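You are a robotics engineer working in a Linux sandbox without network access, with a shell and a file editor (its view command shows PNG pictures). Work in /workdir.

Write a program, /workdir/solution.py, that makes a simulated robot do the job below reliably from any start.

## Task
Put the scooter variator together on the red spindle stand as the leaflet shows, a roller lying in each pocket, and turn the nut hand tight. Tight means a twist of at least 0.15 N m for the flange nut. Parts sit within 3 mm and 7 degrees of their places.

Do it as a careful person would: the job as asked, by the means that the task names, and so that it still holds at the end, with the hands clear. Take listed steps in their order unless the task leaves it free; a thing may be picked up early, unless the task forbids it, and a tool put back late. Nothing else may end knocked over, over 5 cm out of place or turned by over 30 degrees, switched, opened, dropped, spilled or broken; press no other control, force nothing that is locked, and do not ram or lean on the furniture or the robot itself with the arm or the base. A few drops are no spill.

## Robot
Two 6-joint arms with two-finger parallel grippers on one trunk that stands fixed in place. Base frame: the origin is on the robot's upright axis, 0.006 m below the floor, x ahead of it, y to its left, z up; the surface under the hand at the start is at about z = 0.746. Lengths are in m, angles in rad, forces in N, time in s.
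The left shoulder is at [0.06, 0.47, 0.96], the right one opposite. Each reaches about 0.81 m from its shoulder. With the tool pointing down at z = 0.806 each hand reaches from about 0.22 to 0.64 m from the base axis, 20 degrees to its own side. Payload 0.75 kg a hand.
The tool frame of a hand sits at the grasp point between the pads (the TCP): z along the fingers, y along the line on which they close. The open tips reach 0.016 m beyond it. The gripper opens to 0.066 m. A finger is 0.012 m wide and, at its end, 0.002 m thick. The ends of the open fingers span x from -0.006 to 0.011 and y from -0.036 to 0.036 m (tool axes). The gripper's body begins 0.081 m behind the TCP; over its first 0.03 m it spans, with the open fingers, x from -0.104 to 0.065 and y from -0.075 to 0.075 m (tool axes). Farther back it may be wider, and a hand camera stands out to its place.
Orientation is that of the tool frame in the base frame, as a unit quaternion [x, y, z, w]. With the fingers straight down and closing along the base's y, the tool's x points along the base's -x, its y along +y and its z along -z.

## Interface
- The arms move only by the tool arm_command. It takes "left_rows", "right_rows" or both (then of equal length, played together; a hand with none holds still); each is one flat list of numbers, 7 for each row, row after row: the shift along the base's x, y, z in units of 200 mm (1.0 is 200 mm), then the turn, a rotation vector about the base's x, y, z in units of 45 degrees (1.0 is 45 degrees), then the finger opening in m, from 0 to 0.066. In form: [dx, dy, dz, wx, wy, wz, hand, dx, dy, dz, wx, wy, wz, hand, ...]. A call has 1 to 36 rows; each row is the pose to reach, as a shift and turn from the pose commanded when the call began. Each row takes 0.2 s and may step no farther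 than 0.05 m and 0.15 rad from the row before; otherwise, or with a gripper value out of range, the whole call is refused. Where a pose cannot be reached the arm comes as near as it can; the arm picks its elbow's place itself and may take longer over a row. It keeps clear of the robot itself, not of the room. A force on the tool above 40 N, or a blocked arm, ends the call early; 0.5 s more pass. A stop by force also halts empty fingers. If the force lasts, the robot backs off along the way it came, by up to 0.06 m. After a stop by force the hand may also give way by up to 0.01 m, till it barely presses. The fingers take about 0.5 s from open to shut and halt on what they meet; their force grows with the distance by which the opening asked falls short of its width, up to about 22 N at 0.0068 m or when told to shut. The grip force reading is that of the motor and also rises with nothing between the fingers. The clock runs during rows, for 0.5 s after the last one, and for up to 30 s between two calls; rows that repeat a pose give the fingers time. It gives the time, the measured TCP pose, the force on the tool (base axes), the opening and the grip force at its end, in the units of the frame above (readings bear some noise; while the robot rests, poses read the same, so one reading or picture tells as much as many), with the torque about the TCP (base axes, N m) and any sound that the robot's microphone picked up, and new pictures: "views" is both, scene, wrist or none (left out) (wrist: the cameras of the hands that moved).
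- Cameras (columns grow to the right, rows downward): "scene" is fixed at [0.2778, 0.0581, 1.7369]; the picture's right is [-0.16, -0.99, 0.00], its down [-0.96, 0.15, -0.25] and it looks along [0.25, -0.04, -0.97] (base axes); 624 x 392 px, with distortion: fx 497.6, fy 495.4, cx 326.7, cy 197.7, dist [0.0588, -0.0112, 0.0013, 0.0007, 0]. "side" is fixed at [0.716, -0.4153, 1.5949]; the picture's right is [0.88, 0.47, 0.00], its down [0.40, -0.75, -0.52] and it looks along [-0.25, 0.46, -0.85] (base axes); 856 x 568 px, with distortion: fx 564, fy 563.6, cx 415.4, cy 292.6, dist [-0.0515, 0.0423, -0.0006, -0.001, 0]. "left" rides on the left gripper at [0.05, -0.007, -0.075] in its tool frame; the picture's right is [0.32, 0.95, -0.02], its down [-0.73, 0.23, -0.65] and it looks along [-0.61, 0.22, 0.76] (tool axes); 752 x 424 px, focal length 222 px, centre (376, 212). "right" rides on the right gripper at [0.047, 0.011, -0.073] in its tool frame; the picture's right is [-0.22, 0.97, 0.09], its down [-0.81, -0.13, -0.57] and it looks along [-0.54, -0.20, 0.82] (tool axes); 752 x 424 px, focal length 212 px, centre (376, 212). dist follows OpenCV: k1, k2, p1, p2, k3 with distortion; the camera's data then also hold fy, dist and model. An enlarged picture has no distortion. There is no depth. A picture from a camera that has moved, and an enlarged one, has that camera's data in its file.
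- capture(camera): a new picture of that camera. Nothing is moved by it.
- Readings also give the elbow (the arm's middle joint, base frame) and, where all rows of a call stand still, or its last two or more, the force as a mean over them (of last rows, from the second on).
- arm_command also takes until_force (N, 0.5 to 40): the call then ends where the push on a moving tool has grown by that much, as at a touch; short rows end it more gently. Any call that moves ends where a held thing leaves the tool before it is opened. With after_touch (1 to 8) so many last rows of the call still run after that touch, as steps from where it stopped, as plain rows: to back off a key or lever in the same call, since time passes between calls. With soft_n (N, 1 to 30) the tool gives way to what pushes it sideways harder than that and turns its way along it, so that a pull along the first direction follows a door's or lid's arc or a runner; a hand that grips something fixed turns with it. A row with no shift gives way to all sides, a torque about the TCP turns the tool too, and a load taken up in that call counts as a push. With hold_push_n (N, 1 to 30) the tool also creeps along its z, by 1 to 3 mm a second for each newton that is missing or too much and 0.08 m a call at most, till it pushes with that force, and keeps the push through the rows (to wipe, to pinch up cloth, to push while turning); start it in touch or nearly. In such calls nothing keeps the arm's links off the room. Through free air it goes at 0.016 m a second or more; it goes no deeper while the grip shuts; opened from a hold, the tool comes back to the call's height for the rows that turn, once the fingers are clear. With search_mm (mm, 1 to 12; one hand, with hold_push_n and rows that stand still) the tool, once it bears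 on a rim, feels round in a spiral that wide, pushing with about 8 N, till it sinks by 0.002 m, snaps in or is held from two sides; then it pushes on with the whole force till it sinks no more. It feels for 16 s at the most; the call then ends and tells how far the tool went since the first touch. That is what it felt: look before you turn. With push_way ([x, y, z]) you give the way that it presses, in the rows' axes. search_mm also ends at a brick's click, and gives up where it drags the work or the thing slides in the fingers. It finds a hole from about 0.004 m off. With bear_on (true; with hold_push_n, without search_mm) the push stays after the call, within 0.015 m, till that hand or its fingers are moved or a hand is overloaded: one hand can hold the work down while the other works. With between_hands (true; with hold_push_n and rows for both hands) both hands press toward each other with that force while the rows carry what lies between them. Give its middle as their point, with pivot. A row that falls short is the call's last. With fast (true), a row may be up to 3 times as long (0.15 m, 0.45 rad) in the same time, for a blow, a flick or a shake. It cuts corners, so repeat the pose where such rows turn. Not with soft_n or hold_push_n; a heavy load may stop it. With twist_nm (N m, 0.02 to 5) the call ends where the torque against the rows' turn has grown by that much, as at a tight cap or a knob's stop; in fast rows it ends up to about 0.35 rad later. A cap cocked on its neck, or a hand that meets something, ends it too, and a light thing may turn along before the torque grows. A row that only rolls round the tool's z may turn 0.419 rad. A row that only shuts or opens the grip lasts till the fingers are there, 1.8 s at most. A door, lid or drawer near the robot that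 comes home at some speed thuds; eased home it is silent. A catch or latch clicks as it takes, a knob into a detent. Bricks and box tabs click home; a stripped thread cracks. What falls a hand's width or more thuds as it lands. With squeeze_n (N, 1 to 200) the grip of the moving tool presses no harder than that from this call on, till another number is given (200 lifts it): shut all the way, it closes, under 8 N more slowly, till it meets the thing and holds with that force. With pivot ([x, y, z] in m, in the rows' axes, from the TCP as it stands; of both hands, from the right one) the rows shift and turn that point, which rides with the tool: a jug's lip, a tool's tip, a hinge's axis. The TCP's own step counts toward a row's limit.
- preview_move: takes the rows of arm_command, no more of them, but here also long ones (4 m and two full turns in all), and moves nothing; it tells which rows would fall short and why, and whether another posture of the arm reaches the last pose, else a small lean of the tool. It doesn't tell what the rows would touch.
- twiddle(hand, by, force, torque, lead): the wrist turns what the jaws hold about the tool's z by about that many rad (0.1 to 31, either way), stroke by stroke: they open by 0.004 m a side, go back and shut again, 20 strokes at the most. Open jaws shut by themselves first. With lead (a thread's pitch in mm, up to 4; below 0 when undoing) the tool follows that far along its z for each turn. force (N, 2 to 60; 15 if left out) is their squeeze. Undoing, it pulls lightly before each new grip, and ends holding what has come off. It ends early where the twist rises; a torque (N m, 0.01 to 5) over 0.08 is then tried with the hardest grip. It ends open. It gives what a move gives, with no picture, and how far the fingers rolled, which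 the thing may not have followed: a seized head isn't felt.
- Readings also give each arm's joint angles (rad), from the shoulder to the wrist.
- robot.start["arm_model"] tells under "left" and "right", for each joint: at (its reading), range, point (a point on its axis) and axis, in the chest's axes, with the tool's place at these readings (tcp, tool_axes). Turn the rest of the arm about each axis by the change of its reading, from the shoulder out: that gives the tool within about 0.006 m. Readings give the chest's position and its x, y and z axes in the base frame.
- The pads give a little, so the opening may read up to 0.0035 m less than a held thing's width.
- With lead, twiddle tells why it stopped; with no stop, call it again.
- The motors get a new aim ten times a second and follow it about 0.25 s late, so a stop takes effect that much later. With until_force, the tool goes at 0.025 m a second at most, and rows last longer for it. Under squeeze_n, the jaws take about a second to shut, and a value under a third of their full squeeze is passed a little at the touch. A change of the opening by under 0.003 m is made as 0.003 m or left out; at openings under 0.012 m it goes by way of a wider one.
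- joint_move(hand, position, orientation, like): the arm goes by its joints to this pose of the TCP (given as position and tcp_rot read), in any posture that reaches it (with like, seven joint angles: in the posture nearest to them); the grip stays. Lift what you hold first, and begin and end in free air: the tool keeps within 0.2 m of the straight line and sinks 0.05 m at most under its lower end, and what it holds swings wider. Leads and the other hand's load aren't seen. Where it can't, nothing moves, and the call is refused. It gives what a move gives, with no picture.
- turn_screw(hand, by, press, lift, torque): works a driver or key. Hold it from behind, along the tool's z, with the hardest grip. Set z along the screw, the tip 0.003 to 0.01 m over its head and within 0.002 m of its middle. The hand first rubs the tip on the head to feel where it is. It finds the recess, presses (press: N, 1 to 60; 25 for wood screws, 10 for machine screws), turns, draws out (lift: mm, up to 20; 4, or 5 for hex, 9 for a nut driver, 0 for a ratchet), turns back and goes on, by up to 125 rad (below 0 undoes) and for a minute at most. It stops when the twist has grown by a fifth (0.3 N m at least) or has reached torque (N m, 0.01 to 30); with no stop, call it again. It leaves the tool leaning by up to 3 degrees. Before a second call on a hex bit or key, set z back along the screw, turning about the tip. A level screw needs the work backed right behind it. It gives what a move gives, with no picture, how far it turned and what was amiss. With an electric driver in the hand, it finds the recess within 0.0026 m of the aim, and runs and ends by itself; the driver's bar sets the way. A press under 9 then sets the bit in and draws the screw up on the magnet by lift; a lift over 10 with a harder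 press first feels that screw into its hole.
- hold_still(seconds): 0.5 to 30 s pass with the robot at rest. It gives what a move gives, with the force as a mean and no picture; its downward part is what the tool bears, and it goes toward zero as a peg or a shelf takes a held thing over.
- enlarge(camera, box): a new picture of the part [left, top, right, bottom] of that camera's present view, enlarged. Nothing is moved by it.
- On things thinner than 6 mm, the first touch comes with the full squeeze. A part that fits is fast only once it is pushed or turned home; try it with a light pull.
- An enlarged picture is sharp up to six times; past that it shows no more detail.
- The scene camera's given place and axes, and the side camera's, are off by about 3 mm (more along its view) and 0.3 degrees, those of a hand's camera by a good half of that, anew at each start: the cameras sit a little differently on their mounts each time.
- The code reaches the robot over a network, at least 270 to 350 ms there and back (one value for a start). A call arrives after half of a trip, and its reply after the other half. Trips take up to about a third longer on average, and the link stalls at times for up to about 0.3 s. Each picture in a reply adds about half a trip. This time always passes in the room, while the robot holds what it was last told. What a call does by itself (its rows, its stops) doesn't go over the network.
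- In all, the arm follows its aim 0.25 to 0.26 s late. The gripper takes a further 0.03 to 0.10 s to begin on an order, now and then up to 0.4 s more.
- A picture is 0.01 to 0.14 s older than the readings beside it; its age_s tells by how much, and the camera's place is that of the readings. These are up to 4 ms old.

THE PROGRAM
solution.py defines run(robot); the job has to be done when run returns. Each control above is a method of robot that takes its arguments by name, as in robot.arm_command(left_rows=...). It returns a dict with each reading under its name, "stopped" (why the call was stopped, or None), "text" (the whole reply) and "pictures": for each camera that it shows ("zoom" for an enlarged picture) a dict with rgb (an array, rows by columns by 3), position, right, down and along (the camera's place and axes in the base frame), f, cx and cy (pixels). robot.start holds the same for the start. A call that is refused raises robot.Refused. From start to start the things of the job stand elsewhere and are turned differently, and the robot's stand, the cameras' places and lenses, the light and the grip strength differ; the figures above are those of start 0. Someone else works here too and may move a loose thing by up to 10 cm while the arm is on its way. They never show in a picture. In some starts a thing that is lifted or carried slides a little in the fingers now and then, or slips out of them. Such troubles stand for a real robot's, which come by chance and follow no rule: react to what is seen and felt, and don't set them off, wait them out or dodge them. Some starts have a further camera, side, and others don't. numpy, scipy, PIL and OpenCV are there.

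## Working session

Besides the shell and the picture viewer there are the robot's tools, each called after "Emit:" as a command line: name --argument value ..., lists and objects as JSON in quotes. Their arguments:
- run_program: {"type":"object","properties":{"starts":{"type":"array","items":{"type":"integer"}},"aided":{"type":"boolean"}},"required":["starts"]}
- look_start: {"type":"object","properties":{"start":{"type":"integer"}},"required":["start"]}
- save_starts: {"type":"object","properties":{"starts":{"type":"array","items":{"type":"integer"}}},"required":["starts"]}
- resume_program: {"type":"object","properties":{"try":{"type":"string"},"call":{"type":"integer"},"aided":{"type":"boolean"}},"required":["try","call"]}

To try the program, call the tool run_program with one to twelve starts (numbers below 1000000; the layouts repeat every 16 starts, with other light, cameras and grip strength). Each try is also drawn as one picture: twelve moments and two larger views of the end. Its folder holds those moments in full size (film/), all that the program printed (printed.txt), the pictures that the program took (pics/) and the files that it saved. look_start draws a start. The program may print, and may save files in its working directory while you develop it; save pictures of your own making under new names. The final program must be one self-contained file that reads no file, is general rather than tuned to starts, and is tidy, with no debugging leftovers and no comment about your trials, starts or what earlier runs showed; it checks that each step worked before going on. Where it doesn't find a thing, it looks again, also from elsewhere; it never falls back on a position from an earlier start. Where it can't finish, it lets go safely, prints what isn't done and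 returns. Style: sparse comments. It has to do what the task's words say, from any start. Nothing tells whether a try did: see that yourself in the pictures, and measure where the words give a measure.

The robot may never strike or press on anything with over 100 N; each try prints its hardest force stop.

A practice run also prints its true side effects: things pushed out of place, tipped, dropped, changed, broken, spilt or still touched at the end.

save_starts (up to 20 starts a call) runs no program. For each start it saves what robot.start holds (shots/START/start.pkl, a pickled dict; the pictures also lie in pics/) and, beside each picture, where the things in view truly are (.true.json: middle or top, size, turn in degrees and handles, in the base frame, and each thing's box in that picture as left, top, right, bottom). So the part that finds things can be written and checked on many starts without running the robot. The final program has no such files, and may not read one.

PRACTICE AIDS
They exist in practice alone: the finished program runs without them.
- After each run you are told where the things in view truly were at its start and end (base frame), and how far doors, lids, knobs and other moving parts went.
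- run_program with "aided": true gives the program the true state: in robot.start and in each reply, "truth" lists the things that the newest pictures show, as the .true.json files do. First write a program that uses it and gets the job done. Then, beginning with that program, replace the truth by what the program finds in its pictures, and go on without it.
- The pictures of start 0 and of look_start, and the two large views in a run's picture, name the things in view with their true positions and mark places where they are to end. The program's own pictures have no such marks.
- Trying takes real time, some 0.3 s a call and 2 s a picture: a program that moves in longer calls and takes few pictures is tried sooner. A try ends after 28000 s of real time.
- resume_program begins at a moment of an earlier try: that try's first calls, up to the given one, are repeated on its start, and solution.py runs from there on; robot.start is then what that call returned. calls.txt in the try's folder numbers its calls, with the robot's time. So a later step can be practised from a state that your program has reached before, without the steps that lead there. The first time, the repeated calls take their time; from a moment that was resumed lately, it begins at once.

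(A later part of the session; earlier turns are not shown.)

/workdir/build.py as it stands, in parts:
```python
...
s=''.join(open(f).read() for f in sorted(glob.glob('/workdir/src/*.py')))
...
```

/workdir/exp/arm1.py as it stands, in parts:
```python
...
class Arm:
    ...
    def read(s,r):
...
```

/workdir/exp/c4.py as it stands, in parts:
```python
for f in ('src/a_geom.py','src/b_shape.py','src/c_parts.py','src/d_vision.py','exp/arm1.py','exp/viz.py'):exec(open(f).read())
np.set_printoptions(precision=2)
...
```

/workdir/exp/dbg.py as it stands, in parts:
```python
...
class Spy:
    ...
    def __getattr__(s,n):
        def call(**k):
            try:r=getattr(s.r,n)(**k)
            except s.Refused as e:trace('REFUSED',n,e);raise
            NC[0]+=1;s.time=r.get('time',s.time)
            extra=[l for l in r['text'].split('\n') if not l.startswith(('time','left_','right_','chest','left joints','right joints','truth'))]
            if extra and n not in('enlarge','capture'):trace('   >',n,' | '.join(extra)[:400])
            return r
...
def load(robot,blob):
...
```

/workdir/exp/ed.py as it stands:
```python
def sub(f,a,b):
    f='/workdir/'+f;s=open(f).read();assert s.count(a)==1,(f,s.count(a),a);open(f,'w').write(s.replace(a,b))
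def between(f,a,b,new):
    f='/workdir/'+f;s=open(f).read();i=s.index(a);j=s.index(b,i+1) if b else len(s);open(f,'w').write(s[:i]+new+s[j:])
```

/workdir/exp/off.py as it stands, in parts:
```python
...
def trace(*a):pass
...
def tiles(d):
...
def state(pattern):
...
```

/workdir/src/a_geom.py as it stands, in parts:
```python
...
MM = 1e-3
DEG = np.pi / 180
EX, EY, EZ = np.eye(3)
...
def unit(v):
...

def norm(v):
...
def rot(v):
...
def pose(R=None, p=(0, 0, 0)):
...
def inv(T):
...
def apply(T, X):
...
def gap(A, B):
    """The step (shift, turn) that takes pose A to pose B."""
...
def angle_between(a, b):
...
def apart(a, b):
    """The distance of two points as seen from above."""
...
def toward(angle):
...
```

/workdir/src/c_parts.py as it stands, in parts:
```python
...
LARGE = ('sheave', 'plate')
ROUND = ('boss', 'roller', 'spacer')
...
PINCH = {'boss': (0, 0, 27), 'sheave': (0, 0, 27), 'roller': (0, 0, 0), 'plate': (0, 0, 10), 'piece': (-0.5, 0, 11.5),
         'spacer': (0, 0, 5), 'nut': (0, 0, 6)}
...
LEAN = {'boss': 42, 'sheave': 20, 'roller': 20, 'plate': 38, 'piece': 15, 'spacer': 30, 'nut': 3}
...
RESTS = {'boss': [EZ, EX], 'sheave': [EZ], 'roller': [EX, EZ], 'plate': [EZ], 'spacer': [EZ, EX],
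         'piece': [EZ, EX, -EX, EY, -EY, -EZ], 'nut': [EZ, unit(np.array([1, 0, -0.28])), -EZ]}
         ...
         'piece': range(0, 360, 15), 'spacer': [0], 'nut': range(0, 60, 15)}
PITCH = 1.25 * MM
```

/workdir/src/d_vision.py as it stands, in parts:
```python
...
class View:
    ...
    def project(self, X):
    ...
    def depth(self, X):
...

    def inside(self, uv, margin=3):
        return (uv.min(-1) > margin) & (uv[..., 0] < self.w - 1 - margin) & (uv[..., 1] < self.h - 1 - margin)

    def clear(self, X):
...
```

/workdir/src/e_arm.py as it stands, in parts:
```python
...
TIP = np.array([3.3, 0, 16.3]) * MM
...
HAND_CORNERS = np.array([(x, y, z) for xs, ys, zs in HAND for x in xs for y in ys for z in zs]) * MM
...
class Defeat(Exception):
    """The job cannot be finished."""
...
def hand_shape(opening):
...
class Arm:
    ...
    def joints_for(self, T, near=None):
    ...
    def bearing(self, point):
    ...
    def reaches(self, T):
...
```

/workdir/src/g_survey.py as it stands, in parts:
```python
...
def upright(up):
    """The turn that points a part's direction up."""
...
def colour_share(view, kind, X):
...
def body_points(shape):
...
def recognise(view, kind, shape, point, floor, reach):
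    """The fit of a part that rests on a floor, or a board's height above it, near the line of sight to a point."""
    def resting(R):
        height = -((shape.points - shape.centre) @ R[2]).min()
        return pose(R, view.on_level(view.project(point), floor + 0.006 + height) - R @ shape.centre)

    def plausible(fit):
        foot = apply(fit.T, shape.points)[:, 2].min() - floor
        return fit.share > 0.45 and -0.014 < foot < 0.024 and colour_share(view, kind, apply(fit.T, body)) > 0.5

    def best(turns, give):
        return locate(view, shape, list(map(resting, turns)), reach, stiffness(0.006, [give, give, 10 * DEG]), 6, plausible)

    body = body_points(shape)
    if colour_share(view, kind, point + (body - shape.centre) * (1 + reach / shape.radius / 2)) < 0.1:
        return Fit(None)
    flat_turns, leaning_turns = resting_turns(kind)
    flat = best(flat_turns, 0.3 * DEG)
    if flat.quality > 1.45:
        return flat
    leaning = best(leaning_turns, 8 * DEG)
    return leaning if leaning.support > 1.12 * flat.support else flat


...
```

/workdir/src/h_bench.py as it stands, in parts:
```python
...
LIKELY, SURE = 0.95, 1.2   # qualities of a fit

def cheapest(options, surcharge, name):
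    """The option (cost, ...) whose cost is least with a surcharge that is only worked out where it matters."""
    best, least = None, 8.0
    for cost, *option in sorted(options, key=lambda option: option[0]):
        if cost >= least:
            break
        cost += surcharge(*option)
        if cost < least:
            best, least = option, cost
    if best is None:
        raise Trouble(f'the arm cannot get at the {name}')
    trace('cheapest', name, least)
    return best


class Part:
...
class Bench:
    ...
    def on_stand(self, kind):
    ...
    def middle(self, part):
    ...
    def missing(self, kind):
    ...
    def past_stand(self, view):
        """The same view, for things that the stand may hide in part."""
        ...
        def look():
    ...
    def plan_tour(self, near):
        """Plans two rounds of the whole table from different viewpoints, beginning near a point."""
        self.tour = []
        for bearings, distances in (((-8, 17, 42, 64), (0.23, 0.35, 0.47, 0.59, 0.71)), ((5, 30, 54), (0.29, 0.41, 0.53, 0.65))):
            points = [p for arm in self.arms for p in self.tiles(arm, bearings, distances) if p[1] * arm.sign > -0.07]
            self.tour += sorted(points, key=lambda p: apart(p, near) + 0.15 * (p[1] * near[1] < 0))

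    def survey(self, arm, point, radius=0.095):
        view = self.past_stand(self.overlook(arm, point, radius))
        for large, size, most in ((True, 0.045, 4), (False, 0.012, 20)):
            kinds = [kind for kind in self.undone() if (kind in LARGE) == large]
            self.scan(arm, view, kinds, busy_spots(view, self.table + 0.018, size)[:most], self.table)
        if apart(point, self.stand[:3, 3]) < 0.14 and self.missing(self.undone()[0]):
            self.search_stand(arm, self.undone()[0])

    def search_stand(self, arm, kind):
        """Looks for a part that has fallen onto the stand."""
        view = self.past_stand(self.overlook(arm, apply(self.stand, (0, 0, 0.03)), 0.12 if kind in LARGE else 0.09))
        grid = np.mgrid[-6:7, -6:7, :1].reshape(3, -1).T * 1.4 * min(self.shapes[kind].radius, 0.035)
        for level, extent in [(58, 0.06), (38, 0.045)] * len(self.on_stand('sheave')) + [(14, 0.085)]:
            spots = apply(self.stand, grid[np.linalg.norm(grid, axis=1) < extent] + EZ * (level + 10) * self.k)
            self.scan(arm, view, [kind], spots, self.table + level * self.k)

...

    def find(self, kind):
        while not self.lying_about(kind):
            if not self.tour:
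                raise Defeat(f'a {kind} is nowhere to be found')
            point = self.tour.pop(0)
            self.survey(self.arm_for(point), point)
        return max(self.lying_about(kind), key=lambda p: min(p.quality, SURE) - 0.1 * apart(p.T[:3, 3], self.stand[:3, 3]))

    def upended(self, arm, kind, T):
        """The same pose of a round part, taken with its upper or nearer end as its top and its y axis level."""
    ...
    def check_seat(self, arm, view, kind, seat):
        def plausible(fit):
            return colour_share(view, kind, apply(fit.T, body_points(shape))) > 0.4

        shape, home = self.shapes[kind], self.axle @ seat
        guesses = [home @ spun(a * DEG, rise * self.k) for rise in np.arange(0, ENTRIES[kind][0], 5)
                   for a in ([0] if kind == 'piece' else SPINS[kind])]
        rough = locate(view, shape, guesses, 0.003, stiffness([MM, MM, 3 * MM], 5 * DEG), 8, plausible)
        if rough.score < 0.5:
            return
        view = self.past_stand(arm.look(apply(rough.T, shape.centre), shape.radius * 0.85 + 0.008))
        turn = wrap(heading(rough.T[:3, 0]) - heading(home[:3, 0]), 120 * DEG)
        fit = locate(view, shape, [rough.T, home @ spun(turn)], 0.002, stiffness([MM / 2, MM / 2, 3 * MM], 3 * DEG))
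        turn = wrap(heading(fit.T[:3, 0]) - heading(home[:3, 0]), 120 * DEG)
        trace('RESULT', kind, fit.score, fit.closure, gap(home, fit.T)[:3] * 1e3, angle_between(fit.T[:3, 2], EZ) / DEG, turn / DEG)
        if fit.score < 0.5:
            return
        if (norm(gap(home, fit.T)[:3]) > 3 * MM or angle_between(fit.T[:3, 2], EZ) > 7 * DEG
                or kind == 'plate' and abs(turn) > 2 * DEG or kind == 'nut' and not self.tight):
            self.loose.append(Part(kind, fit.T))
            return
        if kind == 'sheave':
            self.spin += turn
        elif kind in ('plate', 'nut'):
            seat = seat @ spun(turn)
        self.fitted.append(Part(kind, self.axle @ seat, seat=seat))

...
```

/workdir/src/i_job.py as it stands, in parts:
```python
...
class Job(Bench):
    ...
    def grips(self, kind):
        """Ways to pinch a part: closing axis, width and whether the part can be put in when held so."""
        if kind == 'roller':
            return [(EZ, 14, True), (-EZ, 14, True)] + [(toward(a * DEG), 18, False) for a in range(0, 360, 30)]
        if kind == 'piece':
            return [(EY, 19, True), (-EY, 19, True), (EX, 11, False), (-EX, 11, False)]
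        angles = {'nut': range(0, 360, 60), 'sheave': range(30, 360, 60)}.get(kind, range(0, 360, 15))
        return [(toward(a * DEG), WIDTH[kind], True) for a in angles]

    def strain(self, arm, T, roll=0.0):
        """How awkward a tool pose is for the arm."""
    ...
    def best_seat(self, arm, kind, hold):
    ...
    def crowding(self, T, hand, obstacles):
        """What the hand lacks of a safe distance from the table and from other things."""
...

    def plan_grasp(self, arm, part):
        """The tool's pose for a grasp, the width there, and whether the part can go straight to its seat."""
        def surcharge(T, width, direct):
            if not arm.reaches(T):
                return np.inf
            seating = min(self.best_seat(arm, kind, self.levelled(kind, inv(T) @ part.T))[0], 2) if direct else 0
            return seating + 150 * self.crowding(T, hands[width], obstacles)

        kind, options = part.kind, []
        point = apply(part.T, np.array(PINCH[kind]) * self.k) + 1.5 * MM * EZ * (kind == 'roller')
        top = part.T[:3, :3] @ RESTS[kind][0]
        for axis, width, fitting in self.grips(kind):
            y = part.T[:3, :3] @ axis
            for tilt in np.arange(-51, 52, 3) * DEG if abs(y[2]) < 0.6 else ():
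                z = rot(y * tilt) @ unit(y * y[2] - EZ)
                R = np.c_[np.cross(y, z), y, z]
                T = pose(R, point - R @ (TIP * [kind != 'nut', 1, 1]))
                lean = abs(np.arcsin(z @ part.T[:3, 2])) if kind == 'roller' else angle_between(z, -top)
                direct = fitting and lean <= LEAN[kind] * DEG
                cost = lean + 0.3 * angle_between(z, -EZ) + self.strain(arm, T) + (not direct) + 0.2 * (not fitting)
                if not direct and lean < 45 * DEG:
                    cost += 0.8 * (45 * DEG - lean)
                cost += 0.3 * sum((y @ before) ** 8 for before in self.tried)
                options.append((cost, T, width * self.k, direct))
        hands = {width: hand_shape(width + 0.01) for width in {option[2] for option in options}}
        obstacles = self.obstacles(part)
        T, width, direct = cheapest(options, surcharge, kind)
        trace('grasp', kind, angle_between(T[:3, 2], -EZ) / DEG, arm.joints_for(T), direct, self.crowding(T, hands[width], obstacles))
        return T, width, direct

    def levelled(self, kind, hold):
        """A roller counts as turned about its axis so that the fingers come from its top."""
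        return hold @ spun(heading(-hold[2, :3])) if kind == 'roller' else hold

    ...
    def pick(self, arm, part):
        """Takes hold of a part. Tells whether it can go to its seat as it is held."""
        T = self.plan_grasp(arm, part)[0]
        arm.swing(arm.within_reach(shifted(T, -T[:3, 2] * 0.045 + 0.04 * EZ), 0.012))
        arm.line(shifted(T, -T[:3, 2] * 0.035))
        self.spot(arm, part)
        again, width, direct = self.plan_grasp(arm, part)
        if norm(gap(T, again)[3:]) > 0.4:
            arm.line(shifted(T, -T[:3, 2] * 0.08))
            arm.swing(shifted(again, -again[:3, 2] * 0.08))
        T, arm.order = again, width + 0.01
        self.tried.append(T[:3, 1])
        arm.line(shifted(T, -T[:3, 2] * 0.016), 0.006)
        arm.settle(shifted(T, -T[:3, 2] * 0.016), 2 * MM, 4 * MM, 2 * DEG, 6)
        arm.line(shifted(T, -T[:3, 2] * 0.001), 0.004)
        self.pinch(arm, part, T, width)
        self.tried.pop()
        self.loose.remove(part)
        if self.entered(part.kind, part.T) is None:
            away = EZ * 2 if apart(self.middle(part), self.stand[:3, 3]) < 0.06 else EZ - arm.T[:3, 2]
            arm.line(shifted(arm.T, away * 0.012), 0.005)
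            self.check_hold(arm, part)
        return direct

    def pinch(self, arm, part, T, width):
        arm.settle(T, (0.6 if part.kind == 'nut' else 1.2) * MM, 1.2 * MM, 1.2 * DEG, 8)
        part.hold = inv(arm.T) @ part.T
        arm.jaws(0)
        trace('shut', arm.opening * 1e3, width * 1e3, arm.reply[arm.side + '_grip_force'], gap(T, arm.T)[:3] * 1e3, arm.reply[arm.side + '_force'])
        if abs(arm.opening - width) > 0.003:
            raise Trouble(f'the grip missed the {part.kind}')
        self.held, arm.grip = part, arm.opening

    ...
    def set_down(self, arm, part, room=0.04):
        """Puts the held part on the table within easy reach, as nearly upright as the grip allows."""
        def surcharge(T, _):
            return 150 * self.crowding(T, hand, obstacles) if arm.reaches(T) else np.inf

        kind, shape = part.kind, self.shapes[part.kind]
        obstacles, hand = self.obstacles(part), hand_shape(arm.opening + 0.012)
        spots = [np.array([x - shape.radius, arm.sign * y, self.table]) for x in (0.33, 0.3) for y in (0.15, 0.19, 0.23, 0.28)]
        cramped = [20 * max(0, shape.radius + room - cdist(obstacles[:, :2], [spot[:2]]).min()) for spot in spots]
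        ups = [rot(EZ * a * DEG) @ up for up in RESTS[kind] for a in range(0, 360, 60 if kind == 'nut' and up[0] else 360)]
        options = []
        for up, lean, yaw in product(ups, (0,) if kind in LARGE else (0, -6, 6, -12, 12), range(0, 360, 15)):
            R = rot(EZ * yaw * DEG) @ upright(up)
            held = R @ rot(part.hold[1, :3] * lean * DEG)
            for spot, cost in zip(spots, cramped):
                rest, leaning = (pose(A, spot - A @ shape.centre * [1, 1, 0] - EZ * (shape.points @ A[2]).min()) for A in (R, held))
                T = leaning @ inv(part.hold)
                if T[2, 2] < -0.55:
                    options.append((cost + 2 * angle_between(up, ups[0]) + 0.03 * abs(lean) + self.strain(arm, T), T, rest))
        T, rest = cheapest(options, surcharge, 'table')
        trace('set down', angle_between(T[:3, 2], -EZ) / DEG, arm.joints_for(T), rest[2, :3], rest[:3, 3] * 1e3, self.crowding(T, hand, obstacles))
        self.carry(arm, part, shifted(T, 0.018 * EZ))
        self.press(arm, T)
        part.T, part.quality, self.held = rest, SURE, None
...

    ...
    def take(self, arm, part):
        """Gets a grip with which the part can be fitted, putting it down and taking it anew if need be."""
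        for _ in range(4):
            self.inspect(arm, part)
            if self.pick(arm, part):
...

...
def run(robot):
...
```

```bash
cd /workdir && cp -r src /tmp/src_before19 && cat > /tmp/e1.py <<'E'
exec(open('/workdir/exp/ed.py').read())
G='src/g_survey.py';H='src/h_bench.py';J='src/i_job.py'
sub(G,"apply(fit.T, body)) > 0.5","apply(fit.T, body)) > least")
sub(G,"""    body = body_points(shape)
    if colour_share(view, kind, point + (body - shape.centre) * (1 + reach / shape.radius / 2)) < 0.1:""",
"""    body, least = body_points(shape), 0.2 if kind == 'roller' else 0.5   # a roller's ends are brass
    if colour_share(view, kind, point + (body - shape.centre) * (1 + reach / shape.radius / 2)) < least / 5:""")
sub('src/d_vision.py',"""    def inside(self, uv""","""    def apart(self, a, b):
        \"\"\"The distance of two points across the line of sight.\"\"\"
        return norm(self.project(a) - self.project(b)) * self.depth(a) / self.f

    def inside(self, uv""")
sub(H,"""            self.tour += sorted(points, key=lambda p: apart(p, near) + 0.15 * (p[1] * near[1] < 0))""",
"""            self.tour += sorted(points + [self.stand[:3, 3]], key=lambda p: apart(p, near) + 0.15 * (p[1] * near[1] < -0.005))""")
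sub(H,"if apart(point, self.stand[:3, 3]) < 0.14 and self.missing","if apart(point, self.stand[:3, 3]) < 0.015 and self.missing")
between(H,"        for level, extent in [(58","    def find(self, kind)",'''        on_sheave = [(58, 0.06), (38, 0.045)] if self.on_stand('sheave') and kind != 'roller' else []
        for level, extent in on_sheave + [(14, 0.085)]:
            spots = apply(self.stand, grid[np.linalg.norm(grid, axis=1) < extent] + EZ * (level + 10) * self.k)
            self.scan(arm, view, [kind], spots if kind in LARGE else spots[view.clear(spots)], self.table + level * self.k)

    def rivals(self, view, part):
        """The known parts that a newly seen one may be taken for."""
        centre, radius = self.middle(part), self.shapes[part.kind].radius
        return [p for p in self.loose + self.fitted if norm(self.middle(p) - centre) < 0.013
                or p.kind == part.kind and view.apart(self.middle(p), centre) < 0.85 * radius]

    def scan(self, arm, view, kinds, spots, floor):
        """Notes the parts that show at the spots of a view and again in an enlargement."""
        def likeliest(view, point):
            fits = {kind: recognise(view, kind, self.shapes[kind], point, floor, min(self.shapes[kind].radius, 0.035))
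                    for kind in kinds if self.missing(kind)}
            kind = max(fits, key=lambda kind: fits[kind].quality)
            return Part(kind, fits[kind].T, fits[kind].quality)

        enlarged = []
        for spot in spots:
            if not any(map(self.missing, kinds)):
                return
            if any(p.quality >= SURE and apart(self.middle(p), spot) < self.shapes[p.kind].radius for p in self.loose):
                continue
            part = likeliest(view, spot)
            if part.quality < 0.75 or any(view.apart(self.middle(part), centre) < 0.003 for centre in enlarged):
                continue
            enlarged.append(self.middle(part))
            part = likeliest(self.past_stand(arm.look(enlarged[-1], self.shapes[part.kind].radius + 0.015)), enlarged[-1])
            if part.quality < LIKELY:
                continue
            rivals = self.rivals(view, part)
            trace('seen', part.kind, part.quality, self.middle(part) * 1e3, angle_between(part.T[:3, 2], EZ) / DEG, [(p.kind, round(p.quality, 2)) for p in rivals])
            if all(p in self.loose and p.quality < part.quality for p in rivals):
                self.loose = [p for p in self.loose if p not in rivals] + [part]

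''')
sub(J,"""            return [(EY, 19, True), (-EY, 19, True), (EX, 11, False), (-EX, 11, False)]""",
"""            return [(sign * axis, width, axis is EY) for axis, width in ((EY, 19), (EX, 11), (EZ, 16)) for sign in (1, -1)]""")
between(J,"    def plan_grasp","    def levelled",'''    def put_downs(self, kind, hold):
        """Ways to put a part so held on a level: cost, the tool's pose and the pose in which the part comes to rest."""
        shape, ways = self.shapes[kind], []
        ups = [rot(EZ * a * DEG) @ up for up in RESTS[kind] for a in range(0, 360, 60 if kind == 'nut' and up[0] else 360)]
        for up, lean in product(ups, (0,) if kind in LARGE else (0, -6, 6, -12, 12)):
            rest, leaning = (pose(R, -R @ shape.centre * [1, 1, 0] - EZ * (shape.points @ R[2]).min())
                             for R in (upright(up), upright(up) @ rot(hold[1, :3] * lean * DEG)))
            T = leaning @ inv(hold)
            if T[2, 2] < -0.55:
                low = apply(T, HAND_CORNERS)[:, 2].min()
                ways.append((2 * angle_between(up, ups[0]) + 0.03 * abs(lean) + 200 * max(0, 0.018 - low), T, rest))
        return ways

    def plan_grasp(self, arm, part):
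        """The tool's pose for a grasp, the width there, and whether the part can go straight to its seat."""
        def surcharge(T, width, direct):
            if not arm.reaches(T):
                return np.inf
            hold = self.levelled(kind, inv(T) @ part.T)
            if direct:
                sequel = min(self.best_seat(arm, kind, hold)[0], 2)
            else:
                sequel = 0.5 * min((way[0] for way in self.put_downs(kind, hold)), default=np.inf)
            return sequel + 150 * self.crowding(T, hands[width], obstacles)

        kind, centre, options = part.kind, self.middle(part), []
        pinch = apply(part.T, np.array(PINCH[kind]) * self.k) + 1.5 * MM * EZ * (kind == 'roller')
        pinch[2] = max(pinch[2], centre[2])
        top = part.T[:3, :3] @ RESTS[kind][0]
        for axis, width, fitting in self.grips(kind):
            y = part.T[:3, :3] @ axis
            for tilt in np.arange(-51, 52, 3) * DEG if abs(y[2]) < 0.6 else ():
                z = rot(y * tilt) @ unit(y * y[2] - EZ)
                R = np.c_[np.cross(y, z), y, z]
                T = pose(R, pinch + y * ((centre - pinch) @ y) - R @ (TIP * [kind != 'nut', 1, 1]))
                lean = abs(np.arcsin(z @ part.T[:3, 2])) if kind == 'roller' else angle_between(z, -top)
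                direct = fitting and lean <= LEAN[kind] * DEG
                cost = (lean if direct else 1.6 + 0.2 * lean + 0.2 * (not fitting)) + 0.3 * angle_between(z, -EZ)
                cost += self.strain(arm, T) + 0.3 * sum((y @ before) ** 8 for before in self.tried)
                options.append((cost, T, width * self.k, direct))
        hands = {width: hand_shape(width + 0.01) for width in {option[2] for option in options}}
        obstacles = self.obstacles(part)
        T, width, direct = cheapest(options, surcharge, kind)
        trace('grasp', kind, angle_between(T[:3, 2], -EZ) / DEG, arm.joints_for(T), direct, self.crowding(T, hands[width], obstacles))
        return T, width, direct

''')
between(J,"        kind, shape = part.kind, self.shapes[part.kind]\n        obstacles, hand","        T, rest = cheapest",'''        radius, ways = self.shapes[part.kind].radius, self.put_downs(part.kind, part.hold)
        obstacles, hand, options = self.obstacles(part), hand_shape(arm.opening + 0.012), []
        for x, y in product((0.33, 0.3), (0.15, 0.19, 0.23, 0.28)):
            spot = np.array([x - radius, arm.sign * y, self.table])
            cramped = 20 * max(0, radius + room - cdist(obstacles[:, :2], [spot[:2]]).min())
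            for (cost, *poses), yaw in product(ways, range(0, 360, 15)):
                T, rest = pose(rot(EZ * yaw * DEG), spot) @ poses
                averted = 1 + rest[:3, :3] @ RESTS[part.kind][0] @ toward(arm.bearing(spot))
                options.append((cost + cramped + 0.5 * averted + self.strain(arm, T), T, rest))
''')
E
python3 /tmp/e1.py && python3 - <<'E'
import glob,json,numpy as np
from collections import defaultdict
D=defaultdict(list)
for n in range(16):
    f=glob.glob('/workdir/shots/%d/pics/*scene.true.json'%n)+glob.glob('/workdir/shots/%d/*scene*.true.json'%n)
    t=json.load(open(f[0]))
    if n==14:print(str(t)[:1500])
    break
print(glob.glob('/workdir/shots/*'));print(str(t)[:900])
E
```

```text
['/workdir/shots/3', '/workdir/shots/777777', '/workdir/shots/8', '/workdir/shots/5', '/workdir/shots/1000', '/workdir/shots/9', '/workdir/shots/2', '/workdir/shots/1002', '/workdir/shots/11', '/workdir/shots/13', '/workdir/shots/6', '/workdir/shots/14', '/workdir/shots/100', '/workdir/shots/36', '/workdir/shots/99999', '/workdir/shots/1003', '/workdir/shots/1001', '/workdir/shots/52', '/workdir/shots/7', '/workdir/shots/0', '/workdir/shots/54321', '/workdir/shots/20', '/workdir/shots/10', '/workdir/shots/18', '/workdir/shots/15', '/workdir/shots/32', '/workdir/shots/12', '/workdir/shots/16', '/workdir/shots/4', '/workdir/shots/1']
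{'time_s': 0.0, 'things': [{'name': 'spindle stand', 'centre': [0.554, -0.003, 0.791], 'size': [0.119, 0.119, 0.092], 'yaw': 8.0, 'tilt': 0, 'foot_top_z': [0.746, 0.837], 'box': [300, 149, 372, 217]}, {'name': 'drive boss', 'centre': [0.444, 0.138, 0.773], 'size': [0.023, 0.023, 0.033], 'yaw': -46.0, 'tilt': 0, 'foot_top_z': [0.756, 0.789], 'box': [267, 239, 280, 253]}, {'name': 'sliding sheave', 'centre': [0.422, 0.268, 0.776], 'size': [0.103, 0.103, 0.045], 'yaw': 57.0, 'tilt': 19, 'foot_top_z': [0.731, 0.82], 'box': [180, 239, 235, 293]}, {'name': 'blue roller', 'centre': [0.458, -0.163, 0.764], 'size': [0.017, 0.017, 0.013], 'yaw': 92.0, 'tilt': 90, 'foot_top_z': [0.754, 0.774], 'box': [417, 212, 427, 220]}, {'name': 'blue roller', 'centre': [0.472, -0.254, 0.764], 'size': [0.017, 0.017, 0.013], 'yaw': -107.0, 'tilt': 90, 'foot_top_z': [0.754, 0.774], 'box': [460, 198, 470, 207]}, {'
```

```bash
cd /workdir && cat > /tmp/e2.py <<'E'
exec(open('/workdir/exp/ed.py').read())
G='src/g_survey.py';H='src/h_bench.py';J='src/i_job.py'
sub(J,"        pinch[2] = max(pinch[2], centre[2])\n","")
sub(J,"""                options.append((cost, T, width * self.k, direct))""","""                by_flange = kind == 'nut' and lean > 55 * DEG
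                options.append((cost, T, (25 if by_flange else width) * self.k, direct))""")
sub(J,"""        for _ in range(4):
            self.inspect""","""        for _ in range(6):
            self.inspect""")
E
python3 /tmp/e2.py; python3 - <<'E'
import glob,json,numpy as np
from collections import defaultdict
D=defaultdict(list)
for n in range(16):
    t=json.load(open((glob.glob('/workdir/shots/%d/pics/*scene.true.json'%n))[0]))
    for th in t['things']:
        c=np.array(th['centre'][:2]);d=min(np.linalg.norm(c-[.06,s*.47]) for s in(1,-1))
        D[th['name']].append((round(float(d),2),n,th['tilt']))
for k,v in D.items():print(k,len(v),sorted(v)[0],sorted(v)[-4:])
E
cat > exp/cover.py <<'E'
exec(open('/workdir/exp/off.py').read())
import time
job=state('runs/018_start2/state_0437_7.pkl');job.loose=[];job.fitted=[]
job.carry=job.press=lambda *a,**k:None
def sim(arm,kind,up,yaw,d,b=25):
    sh=job.shapes[kind];R=rot(EZ*yaw*DEG)@upright(up);p=job.tiles(arm,[b],[d])[0]
    part=Part(kind,pose(R,p+EZ*(.01-(sh.points@R[2]).min())));job.loose=[];log=[]
    for i in range(6):
        if kind in ROUND:part.T=job.upended(arm,kind,part.T)
        try:T,w,direct=job.plan_grasp(arm,part)
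        except Trouble:return 'G',log
        log.append(round(angle_between(T[:3,2],-EZ)/DEG))
        if direct:return str(i+1),log
        part.hold=job.levelled(kind,inv(T)@part.T);arm.opening=w
        try:job.set_down(arm,part)
        except Trouble:return 'S',log
    return 'L',log
for a in job.arms:a.jaws=a.line=lambda *a,**k:None
if __name__=='__main__':
  arm=job.arms[1]
  for kind in sys.argv[1].split(','):
    for up in RESTS[kind]+([unit(np.array([0,2,1.]))] if kind=='piece' else []):
        t=time.time()
        print(kind,up,*['%.2f:'%d+''.join(sim(arm,kind,up,y,d)[0] for y in range(0,360,30 if kind=='piece' else 40)) for d in map(float,sys.argv[2].split(','))],'%.0fs'%(time.time()-t),flush=True)
E
export OMP_NUM_THREADS=1 OPENBLAS_NUM_THREADS=1; (python3 exp/cover.py piece .4,.58,.68,.76 > /tmp/c1 2>&1 & python3 exp/cover.py boss,roller,spacer,nut,plate,sheave .4,.58,.68,.76 > /tmp/c2 2>&1; wait); cat /tmp/c1 /tmp/c2
```

```text
spindle stand 16 (0.57, 7, 0) [(0.65, 5, 0), (0.65, 12, 0), (0.66, 10, 0), (0.68, 0, 0)]
drive boss 16 (0.4, 15, 0) [(0.63, 4, 90), (0.65, 14, 0), (0.67, 9, 0), (0.73, 6, 0)]
sliding sheave 16 (0.32, 7, 14) [(0.45, 13, 0), (0.46, 9, 0), (0.48, 12, 0), (0.5, 6, 0)]
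blue roller 96 (0.42, 11, 90) [(0.63, 9, 90), (0.63, 15, 90), (0.66, 7, 90), (0.66, 15, 90)]
ramp plate 16 (0.48, 15, 0) [(0.64, 5, 0), (0.64, 12, 3), (0.69, 4, 6), (0.71, 6, 4)]
slide piece 48 (0.36, 13, 0) [(0.58, 5, 0), (0.61, 6, 0), (0.62, 15, 0), (0.68, 15, 90)]
spacer 16 (0.44, 1, 0) [(0.59, 6, 0), (0.64, 2, 34), (0.64, 5, 0), (0.67, 0, 0)]
flange nut 16 (0.47, 7, 0) [(0.64, 11, 0), (0.65, 10, 0), (0.67, 13, 0), (0.68, 6, 0)]
roller board 12 (0.47, 1, 0) [(0.52, 10, 0), (0.54, 9, 0), (0.57, 7, 0), (0.59, 15, 0)]
sheave board 4 (0.51, 3, 0) [(0.51, 3, 0), (0.54, 13, 0), (0.55, 12, 0), (0.59, 4, 0)]
Still running in the background as job /tmp/bash_jobs.1000/64e21b848421 (pid 4863).
```

```bash
cat /tmp/c1 /tmp/c2
```

```text
piece [0. 0. 1.] 0.40:111111111111 0.58:111111111111 0.68:222222222222 0.76:GGGGGGGGGGGG 8s
piece [1. 0. 0.] 0.40:2L2222222222 0.58:2322LLLLLL22 0.68:222LLLLLLLLL 0.76:GGGGGGGGGGGG 141s
piece [-1. -0. -0.] 0.40:2222222L2222 0.58:LLLL222322LL 0.68:LLLLLL222LLL 0.76:GGGGGGGGGGGG 142s
piece [0. 1. 0.] 0.40:2222222222L2 0.58:2LLLLLL22232 0.68:LLLLLLLLL222 0.76:GGGGGGGGGGGG 145s
piece [-0. -1. -0.] 0.40:2222L2222222 0.58:L222322LLLLL 0.68:LLL222LLLLLL 0.76:GGGGGGGGGGGG 143s
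boss [0. 0. 1.] 0.40:111111111 0.58:111111111 0.68:111111111 0.76:GGGGGGGGG 7s
boss [1. 0. 0.] 0.40:2L1113211 0.58:121112111 0.68:121211121 0.76:11GGGGGGG 35s
roller [1. 0. 0.] 0.40:111111111 0.58:111111111 0.68:221112211 0.76:GGGGGGGGG 4s
roller [0. 0. 1.] 0.40:222222222 0.58:222222222 0.68:222222222 0.76:GGGGGGGGG 26s
spacer [0. 0. 1.] 0.40:111111111 0.58:111111111 0.68:111111111 0.76:GGGGGGGGG 7s
spacer [1. 0. 0.] 0.40:2L222L222 0.58:222222222 0.68:222222222 0.76:GGGGGGGGG 42s
nut [0. 0. 1.] 0.40:111111111 0.58:111111111 0.68:222222222 0.76:GGGGGGGGG 6s
nut [ 0.96  0.   -0.27] 0.40:LLLLLLLLL 0.58:LLLLLLLLL 0.68:LLLLLLLLL 0.76:GGGGGGGGG 269s
```

```bash
cd /workdir && kill -- -$(cat /tmp/bash_jobs.1000/64e21b848421/pid); cat > exp/t2.py <<'E'
__name__='x'
exec(open('/workdir/exp/cover.py').read())
def trace(*a):print(*[('%.3g'%x if isinstance(x,float) else x) for x in a])
arm=job.arms[1];print(arm.chain.reach,arm.chain.wrist,arm.chain.shoulder,arm.chain.limits.T,job.table)
print(sim(arm,'piece',EX,150,.58))
E
export OMP_NUM_THREADS=1 OPENBLAS_NUM_THREADS=1; python3 exp/t2.py | head -24
```

```text
0.6058954357865556 [-0.  -0.  -0.2] [ 0.06 -0.47  0.96] [[-3.05 -1.82  0.03 -3.05 -1.83 -3.05]
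 [ 3.05  1.22  3.11  3.05  2.2   3.05]] 0.7416380827869603
cheapest piece 3.58
grasp piece 3 [0.41 1.09 0.72 0.06 1.3  0.99] False 0
cheapest table 3.31
set down 3 [0.67 0.33 2.29 0.08 0.57 2.84] [1. 0. 0.] [ 290.64 -273.12  747.59] 0
cheapest piece 3.5
grasp piece 0 [ 0.67  0.32  2.32  0.11  0.51 -0.34] False 0
cheapest table 3.14
set down 0 [0.78 0.38 2.18 0.11 0.58 0.04] [1. 0. 0.] [ 292.29 -224.39  747.59] 0
cheapest piece 3.49
grasp piece 0 [0.78 0.38 2.18 0.11 0.58 0.04] False 0
cheapest table 3.14
set down 0 [0.78 0.38 2.18 0.11 0.58 0.04] [1. 0. 0.] [ 292.29 -224.39  747.59] 0
cheapest piece 3.49
grasp piece 0 [0.78 0.38 2.18 0.11 0.58 0.04] False 0
cheapest table 3.14
set down 0 [0.78 0.38 2.18 0.11 0.58 0.04] [1. 0. 0.] [ 292.29 -224.39  747.59] 0
cheapest piece 3.49
grasp piece 0 [0.78 0.38 2.18 0.11 0.58 0.04] False 0
cheapest table 3.14
set down 0 [0.78 0.38 2.18 0.11 0.58 0.04] [1. 0. 0.] [ 292.29 -224.39  747.59] 0
cheapest piece 3.49
grasp piece 0 [0.78 0.38 2.18 0.11 0.58 0.04] False 0
```

```bash
cd /workdir && cat > /tmp/e3.py <<'E'
exec(open('/workdir/exp/ed.py').read())
G='src/g_survey.py';H='src/h_bench.py';J='src/i_job.py';C='src/c_parts.py'
sub(H,"def cheapest(options, surcharge, name):","def cheapest(options, surcharge, name, least=8.0):")
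sub(H,"    best, least = None, 8.0\n","    best = None\n")
sub(C,"PITCH = 1.25","# How far (degrees) a part may lean when it is let go on the table.\nROCK = {'boss': 12, 'sheave': 0, 'roller': 12, 'plate': 0, 'piece': 12, 'spacer': 24, 'nut': 30}\nPITCH = 1.25")
sub(J,"product(ups, (0,) if kind in LARGE else (0, -6, 6, -12, 12))","product(ups, range(-ROCK[kind], ROCK[kind] + 1, 6))")
sub(J,"if T[2, 2] < -0.55:","if T[2, 2] < -0.5:")
sub(J,"np.arange(-51, 52, 3) * DEG if","np.arange(-57, 58, 3) * DEG if")
sub(J,"def plan_grasp(self, arm, part):","def plan_grasp(self, arm, part, limit=8.0):")
sub(J,"cheapest(options, surcharge, kind)","cheapest(options, surcharge, kind, limit)")
sub(J,"""        def surcharge(T, _):
            return 150 * self.crowding(T, hand, obstacles) if arm.reaches(T) else np.inf
""","""        def surcharge(T, rest):
            if not arm.reaches(T):
                return np.inf
            return 150 * self.crowding(T, hand, obstacles) + 1.5 * self.stranded(arm, Part(part.kind, rest))
""")
sub(J,"""                averted = 1 + rest[:3, :3] @ RESTS[part.kind][0] @ toward(arm.bearing(spot))
""","")
sub(J,"cramped + 0.5 * averted + ","cramped + ")
sub(J,"    def levelled(self",'''    def stranded(self, arm, part):
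        """Whether a part lies on its side so that the arm has no grasp with which to set it upright."""
        with suppress(Trouble):
            if abs(part.T[2, :3] @ RESTS[part.kind][0]) < 0.5:
                self.plan_grasp(arm, part, 2.9)
            return False
        return True

    def levelled(self''')
E
python3 /tmp/e3.py; export OMP_NUM_THREADS=1 OPENBLAS_NUM_THREADS=1; time python3 exp/t2.py | head -24;  (timeout 500 python3 exp/cover.py piece .4,.58,.7 > /tmp/c1 2>&1 & timeout 500 python3 exp/cover.py plate,sheave,boss,roller,spacer,nut .3,.45,.62,.73 > /tmp/c2 2>&1; wait); cat /tmp/c1 /tmp/c2
```

```text
0.6058954357865556 [-0.  -0.  -0.2] [ 0.06 -0.47  0.96] [[-3.05 -1.82  0.03 -3.05 -1.83 -3.05]
 [ 3.05  1.22  3.11  3.05  2.2   3.05]] 0.7416380827869603
cheapest piece 3.58
grasp piece 3 [0.41 1.09 0.72 0.06 1.3  0.99] False 0
cheapest piece 1.98
grasp piece 39 [0.78 0.81 1.53 0.11 1.48 0.03] False 0
cheapest table 3.14
set down 3 [0.78 0.37 2.2  0.1  0.52 0.04] [1. 0. 0.] [ 281.06 -235.61  747.59] 0
cheapest piece 1.98
grasp piece 39 [0.78 0.81 1.53 0.11 1.48 0.03] False 0
cheapest table 0.0612
set down 51 [ 0.45  0.69  1.94  1.26  1.02 -2.5 ] [0. 0. 1.] [ 316.92 -150.43  741.64] 0
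cheapest piece 0.104
grasp piece 0 [0.86 0.53 1.85 0.11 0.76 1.95] True 0
('3', [3, 39, 0])
piece [0. 0. 1.] 0.40:111111111111 0.58:111111111111 0.70:222222222222 8s
piece [1. 0. 0.] 0.40:242222222222 0.58:232233333322 0.70:22233G33G334 141s
piece [-1. -0. -0.] 0.40:222222242222 0.58:333322232233 0.70:33G33422233G 143s
piece [0. 1. 0.] 0.40:222222222242 0.58:233333322232 0.70:33333G333222 167s
plate [0. 0. 1.] 0.30:111111111 0.45:111111111 0.62:111111111 0.73:222222222 12s
sheave [0. 0. 1.] 0.30:111111111 0.45:111111111 0.62:111111111 0.73:222222222 5s
boss [0. 0. 1.] 0.30:111111111 0.45:111111111 0.62:111111111 0.73:222222222 15s
boss [1. 0. 0.] 0.30:231113211 0.45:221112211 0.62:121112111 0.73:112G212GG 115s
roller [1. 0. 0.] 0.30:111111111 0.45:111111111 0.62:121112111 0.73:22G12221G 6s
roller [0. 0. 1.] 0.30:222222222 0.45:222222222 0.62:222222222 0.73:222222222 41s
spacer [0. 0. 1.] 0.30:111111111 0.45:111111111 0.62:111111111 0.73:222222222 15s
spacer [1. 0. 0.] 0.30:2L2223222 0.45:222222222 0.62:222222222 0.73:22GG222GG 131s
nut [0. 0. 1.] 0.30:111111111 0.45:111111111 0.62:222222222 0.73:22G22G22G 11s
real	0m2.743s
user	0m2.601s
sys	0m0.078s
```

```bash
cd /workdir && cat > exp/t2.py <<'E'
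__name__='x'
exec(open('/workdir/exp/cover.py').read())
def trace(*a):print(*[('%.3g'%x if isinstance(x,float) else x) for x in a])
arm=job.arms[1]
print(sim(arm,'spacer',EX,40,.3))
import cProfile,pstats
def trace(*a):pass
cProfile.run("print(sim(arm,'nut',RESTS['nut'][1],40,.5));print(sim(arm,'nut',-EZ,40,.5));print(sim(arm,'piece',-EZ,40,.5));print(sim(arm,'piece',EX,150,.58))",'/tmp/prof')
pstats.Stats('/tmp/prof').sort_stats('cumtime').print_stats(14)
E
export OMP_NUM_THREADS=1 OPENBLAS_NUM_THREADS=1; python3 exp/t2.py > /tmp/o; head -16 /tmp/o; tail -28 /tmp/o | cut -c1-130
```

```text
cheapest spacer 2.67
grasp spacer 37.7 [-0.05  0.37  2.41  1.24  0.74 -1.6 ] False 0
cheapest spacer 2.63
grasp spacer 28.1 [ 0.58  0.41  2.24  1.23  0.45 -1.39] False 0
cheapest table 3.14
set down 37.7 [ 0.45  0.51  2.14  1.23  0.74 -1.39] [1. 0. 0.] [ 318.7  -186.13  754.52] 0
cheapest spacer 2.63
grasp spacer 28.1 [ 0.58  0.41  2.24  1.23  0.45 -1.39] False 0
cheapest spacer 2.86
grasp spacer 28.1 [ 0.74  0.41  2.23  1.29  0.38 -1.3 ] False 0.00158
cheapest table 3.14
set down 28.1 [ 0.74  0.41  2.23  1.29  0.38 -1.3 ] [1. 0. 0.] [ 288.7  -146.13  754.52] 0
cheapest spacer 2.62
grasp spacer 28.1 [ 0.74  0.41  2.23  1.29  0.38 -1.3 ] False 0
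cheapest spacer 2.62
grasp spacer 28.1 [ 0.74  0.41  2.23  1.29  0.38 -1.3 ] False 0
('2', [45, 0])
('3', [36, 47, 0])
('3', [42, 39, 0])
('3', [3, 39, 0])
Tue Jan  5 00:01:22 2027    /tmp/prof

         33617131 function calls (33617119 primitive calls) in 45.122 seconds

   Ordered by: cumulative time
   List reduced from 192 to 14 due to restriction <14>

   ncalls  tottime  percall  cumtime  percall filename:lineno(function)
        1    0.000    0.000   45.122   45.122 {built-in method builtins.exec}
        1    0.000    0.000   45.122   45.122 <string>:1(<module>)
        4    0.024    0.006   45.122   11.280 <string>:5(sim)
    30/18    0.029    0.001   42.707    2.373 <string>:964(cheapest)
       23    0.140    0.006   41.783    1.817 <string>:1499(plan_grasp)
     1412    0.062    0.000   40.014    0.028 <string>:1501(surcharge)
     1164    1.593    0.001   30.393    0.026 <string>:1486(put_downs)
        7    0.277    0.040   27.028    3.861 <string>:1606(set_down)
      226    0.002    0.000   25.551    0.113 <string>:1608(surcharge)
       26    0.003    0.000   23.720    0.912 <string>:1532(stranded)
   144896    0.229    0.000   21.854    0.000 <string>:870(upright)
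   127156    0.596    0.000   21.783    0.000 <string>:73(turn_onto)
   154129    0.946    0.000   11.598    0.000 <string>:69(angle_between)
```

```bash
cd /workdir && cat > /tmp/e4.py <<'E'
exec(open('/workdir/exp/ed.py').read())
G='src/g_survey.py';H='src/h_bench.py';J='src/i_job.py';C='src/c_parts.py'
between(J,"        shape, ways = self.shapes[kind], []","    def plan_grasp",'''        def grounded(R):
            return pose(R, -R @ shape.centre * [1, 1, 0] - EZ * (shape.points @ R[2]).min())

        shape, ways = self.shapes[kind], []
        ups = [rot(EZ * a * DEG) @ up for up in RESTS[kind] for a in range(0, 360, 60 if kind == 'nut' and up[0] else 360)]
        for up in (up for up in ups if hold[2, :3] @ up < 0):
            R, amiss = upright(up), angle_between(up, ups[0])
            for lean in range(-ROCK[kind], ROCK[kind] + 1, 6):
                T = grounded(R @ rot(hold[1, :3] * lean * DEG)) @ inv(hold)
                if T[2, 2] < -0.5 and apply(T, HAND_CORNERS)[:, 2].min() > 0.018:
                    ways.append((2 * amiss + 0.03 * abs(lean), T, grounded(R)))
        return ways

''')
sub(J,"""        for axis, width, fitting in self.grips(kind):
            y = part.T[:3, :3] @ axis
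""","""        skews = (0, -15, 15) if apart(centre, arm.chain.shoulder) > 0.66 else (0,)
        for (axis, width, fitting), skew in product(self.grips(kind), skews):
            y = rot(EZ * skew * DEG) @ part.T[:3, :3] @ axis
""")
sub(J,"direct = fitting and lean <= LEAN[kind] * DEG","direct = fitting and not skew and lean <= LEAN[kind] * DEG")
sub(J,"cost += self.strain(arm, T) + 0.3 * sum(","cost += self.strain(arm, T) + 0.04 * abs(skew) + 0.3 * sum(")
sub(J,"        if abs(arm.opening - width) > 0.003:","        if not -0.003 < arm.opening - width < excess:")
sub(J,"def pinch(self, arm, part, T, width):","def pinch(self, arm, part, T, width, excess=0.003):")
sub(J,"        self.pinch(arm, part, T, width)\n","        self.pinch(arm, part, T, width, 0.003 if direct else 0.007)\n")
sub(H,"        if (norm(gap(home, fit.T)[:3]) > 3 * MM or angle","        if (np.abs(gap(home, fit.T)[:3]).max() > 3 * MM or angle")
E
python3 /tmp/e4.py; export OMP_NUM_THREADS=1 OPENBLAS_NUM_THREADS=1; (timeout 560 python3 exp/cover.py piece .35,.72 > /tmp/c1 2>&1 & timeout 560 python3 exp/cover.py plate,sheave,boss,roller,spacer,nut .3,.55,.73 > /tmp/c2 2>&1; wait); cat /tmp/c1 /tmp/c2
```

```text
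piece [0. 0. 1.] 0.35:111111111111 0.72:222222222222 8s
piece [1. 0. 0.] 0.35:333222222222 0.72:222333333333 200s
piece [-1. -0. -0.] 0.35:222222333222 0.72:333333222333 184s
piece [0. 1. 0.] 0.35:222222222333 0.72:333333333222 118s
plate [0. 0. 1.] 0.30:111111111 0.55:111111111 0.73:222222222 13s
sheave [0. 0. 1.] 0.30:111111111 0.55:111111111 0.73:222222222 5s
boss [0. 0. 1.] 0.30:111111111 0.55:111111111 0.73:222222222 15s
boss [1. 0. 0.] 0.30:231113211 0.55:221112211 0.73:112G212G2 102s
roller [1. 0. 0.] 0.30:111111111 0.55:111111111 0.73:222122212 6s
roller [0. 0. 1.] 0.30:222222222 0.55:222222222 0.73:222222222 26s
spacer [0. 0. 1.] 0.30:111111111 0.55:111111111 0.73:222222222 16s
spacer [1. 0. 0.] 0.30:232223222 0.55:222222222 0.73:222G222G2 72s
nut [0. 0. 1.] 0.30:111111111 0.55:111111111 0.73:222222222 7s
nut [ 0.96  0.   -0.27] 0.30:232222222 0.55:222223323 0.73:222G333G2 110s
```

View /workdir/runs/018_start19/film.png

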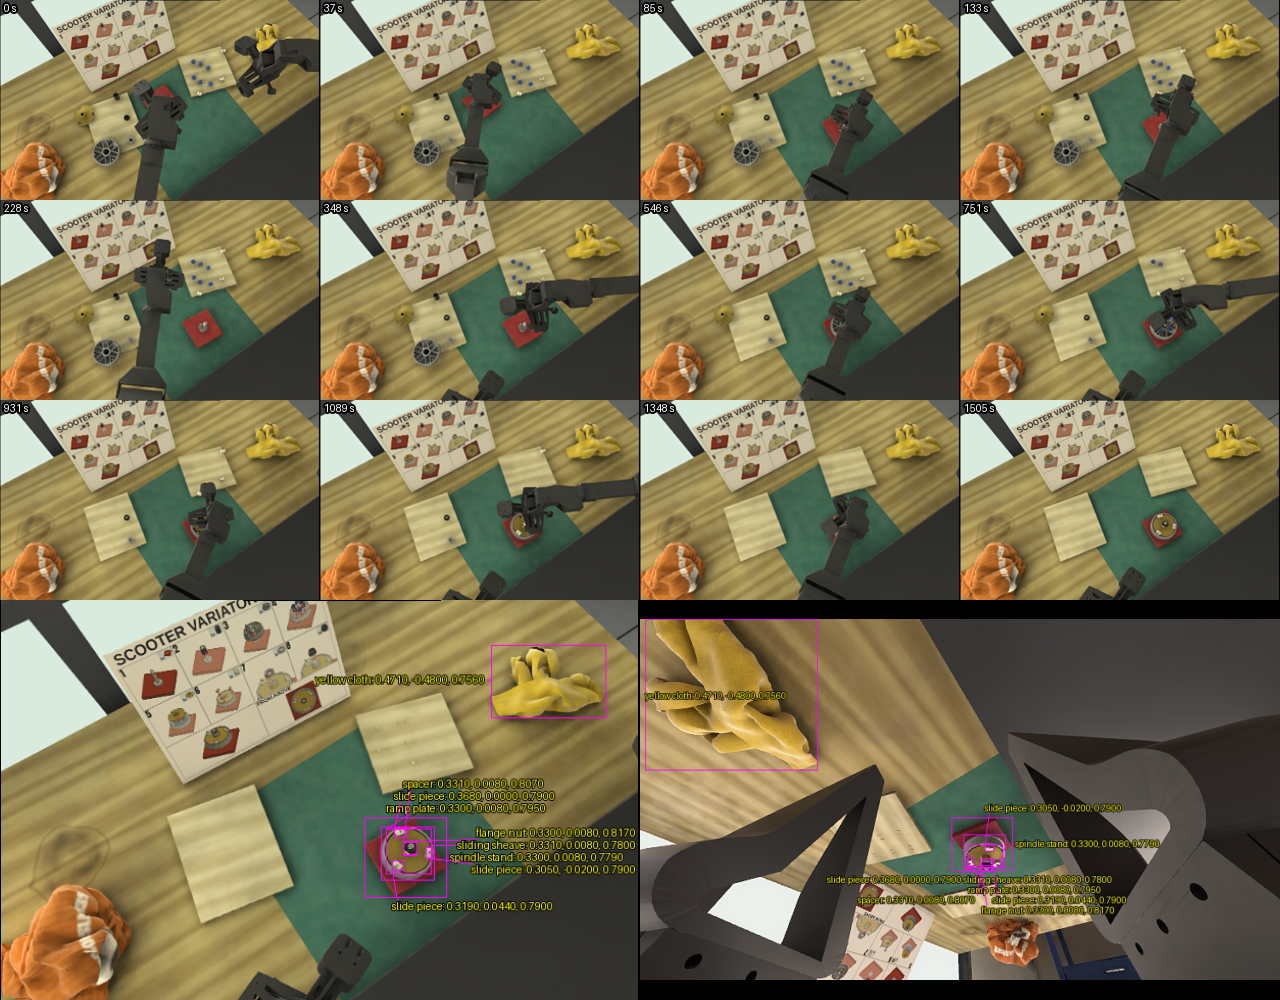

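```bash
cd /workdir && python3 - <<'E'
exec(open('/workdir/exp/ed.py').read())
sub('exp/dbg.py',"            NC[0]+=1;s.time","            if NC[0]==1250:NC[0]+=1;raise Defeat('the cap on calls is reached')\n            NC[0]+=1;s.time")
E
python3 build.py final && python3 exp/lint.py; python3 build.py dev
```

```text
undefined set()
attrs set()
unused {'_', 'run'}
```

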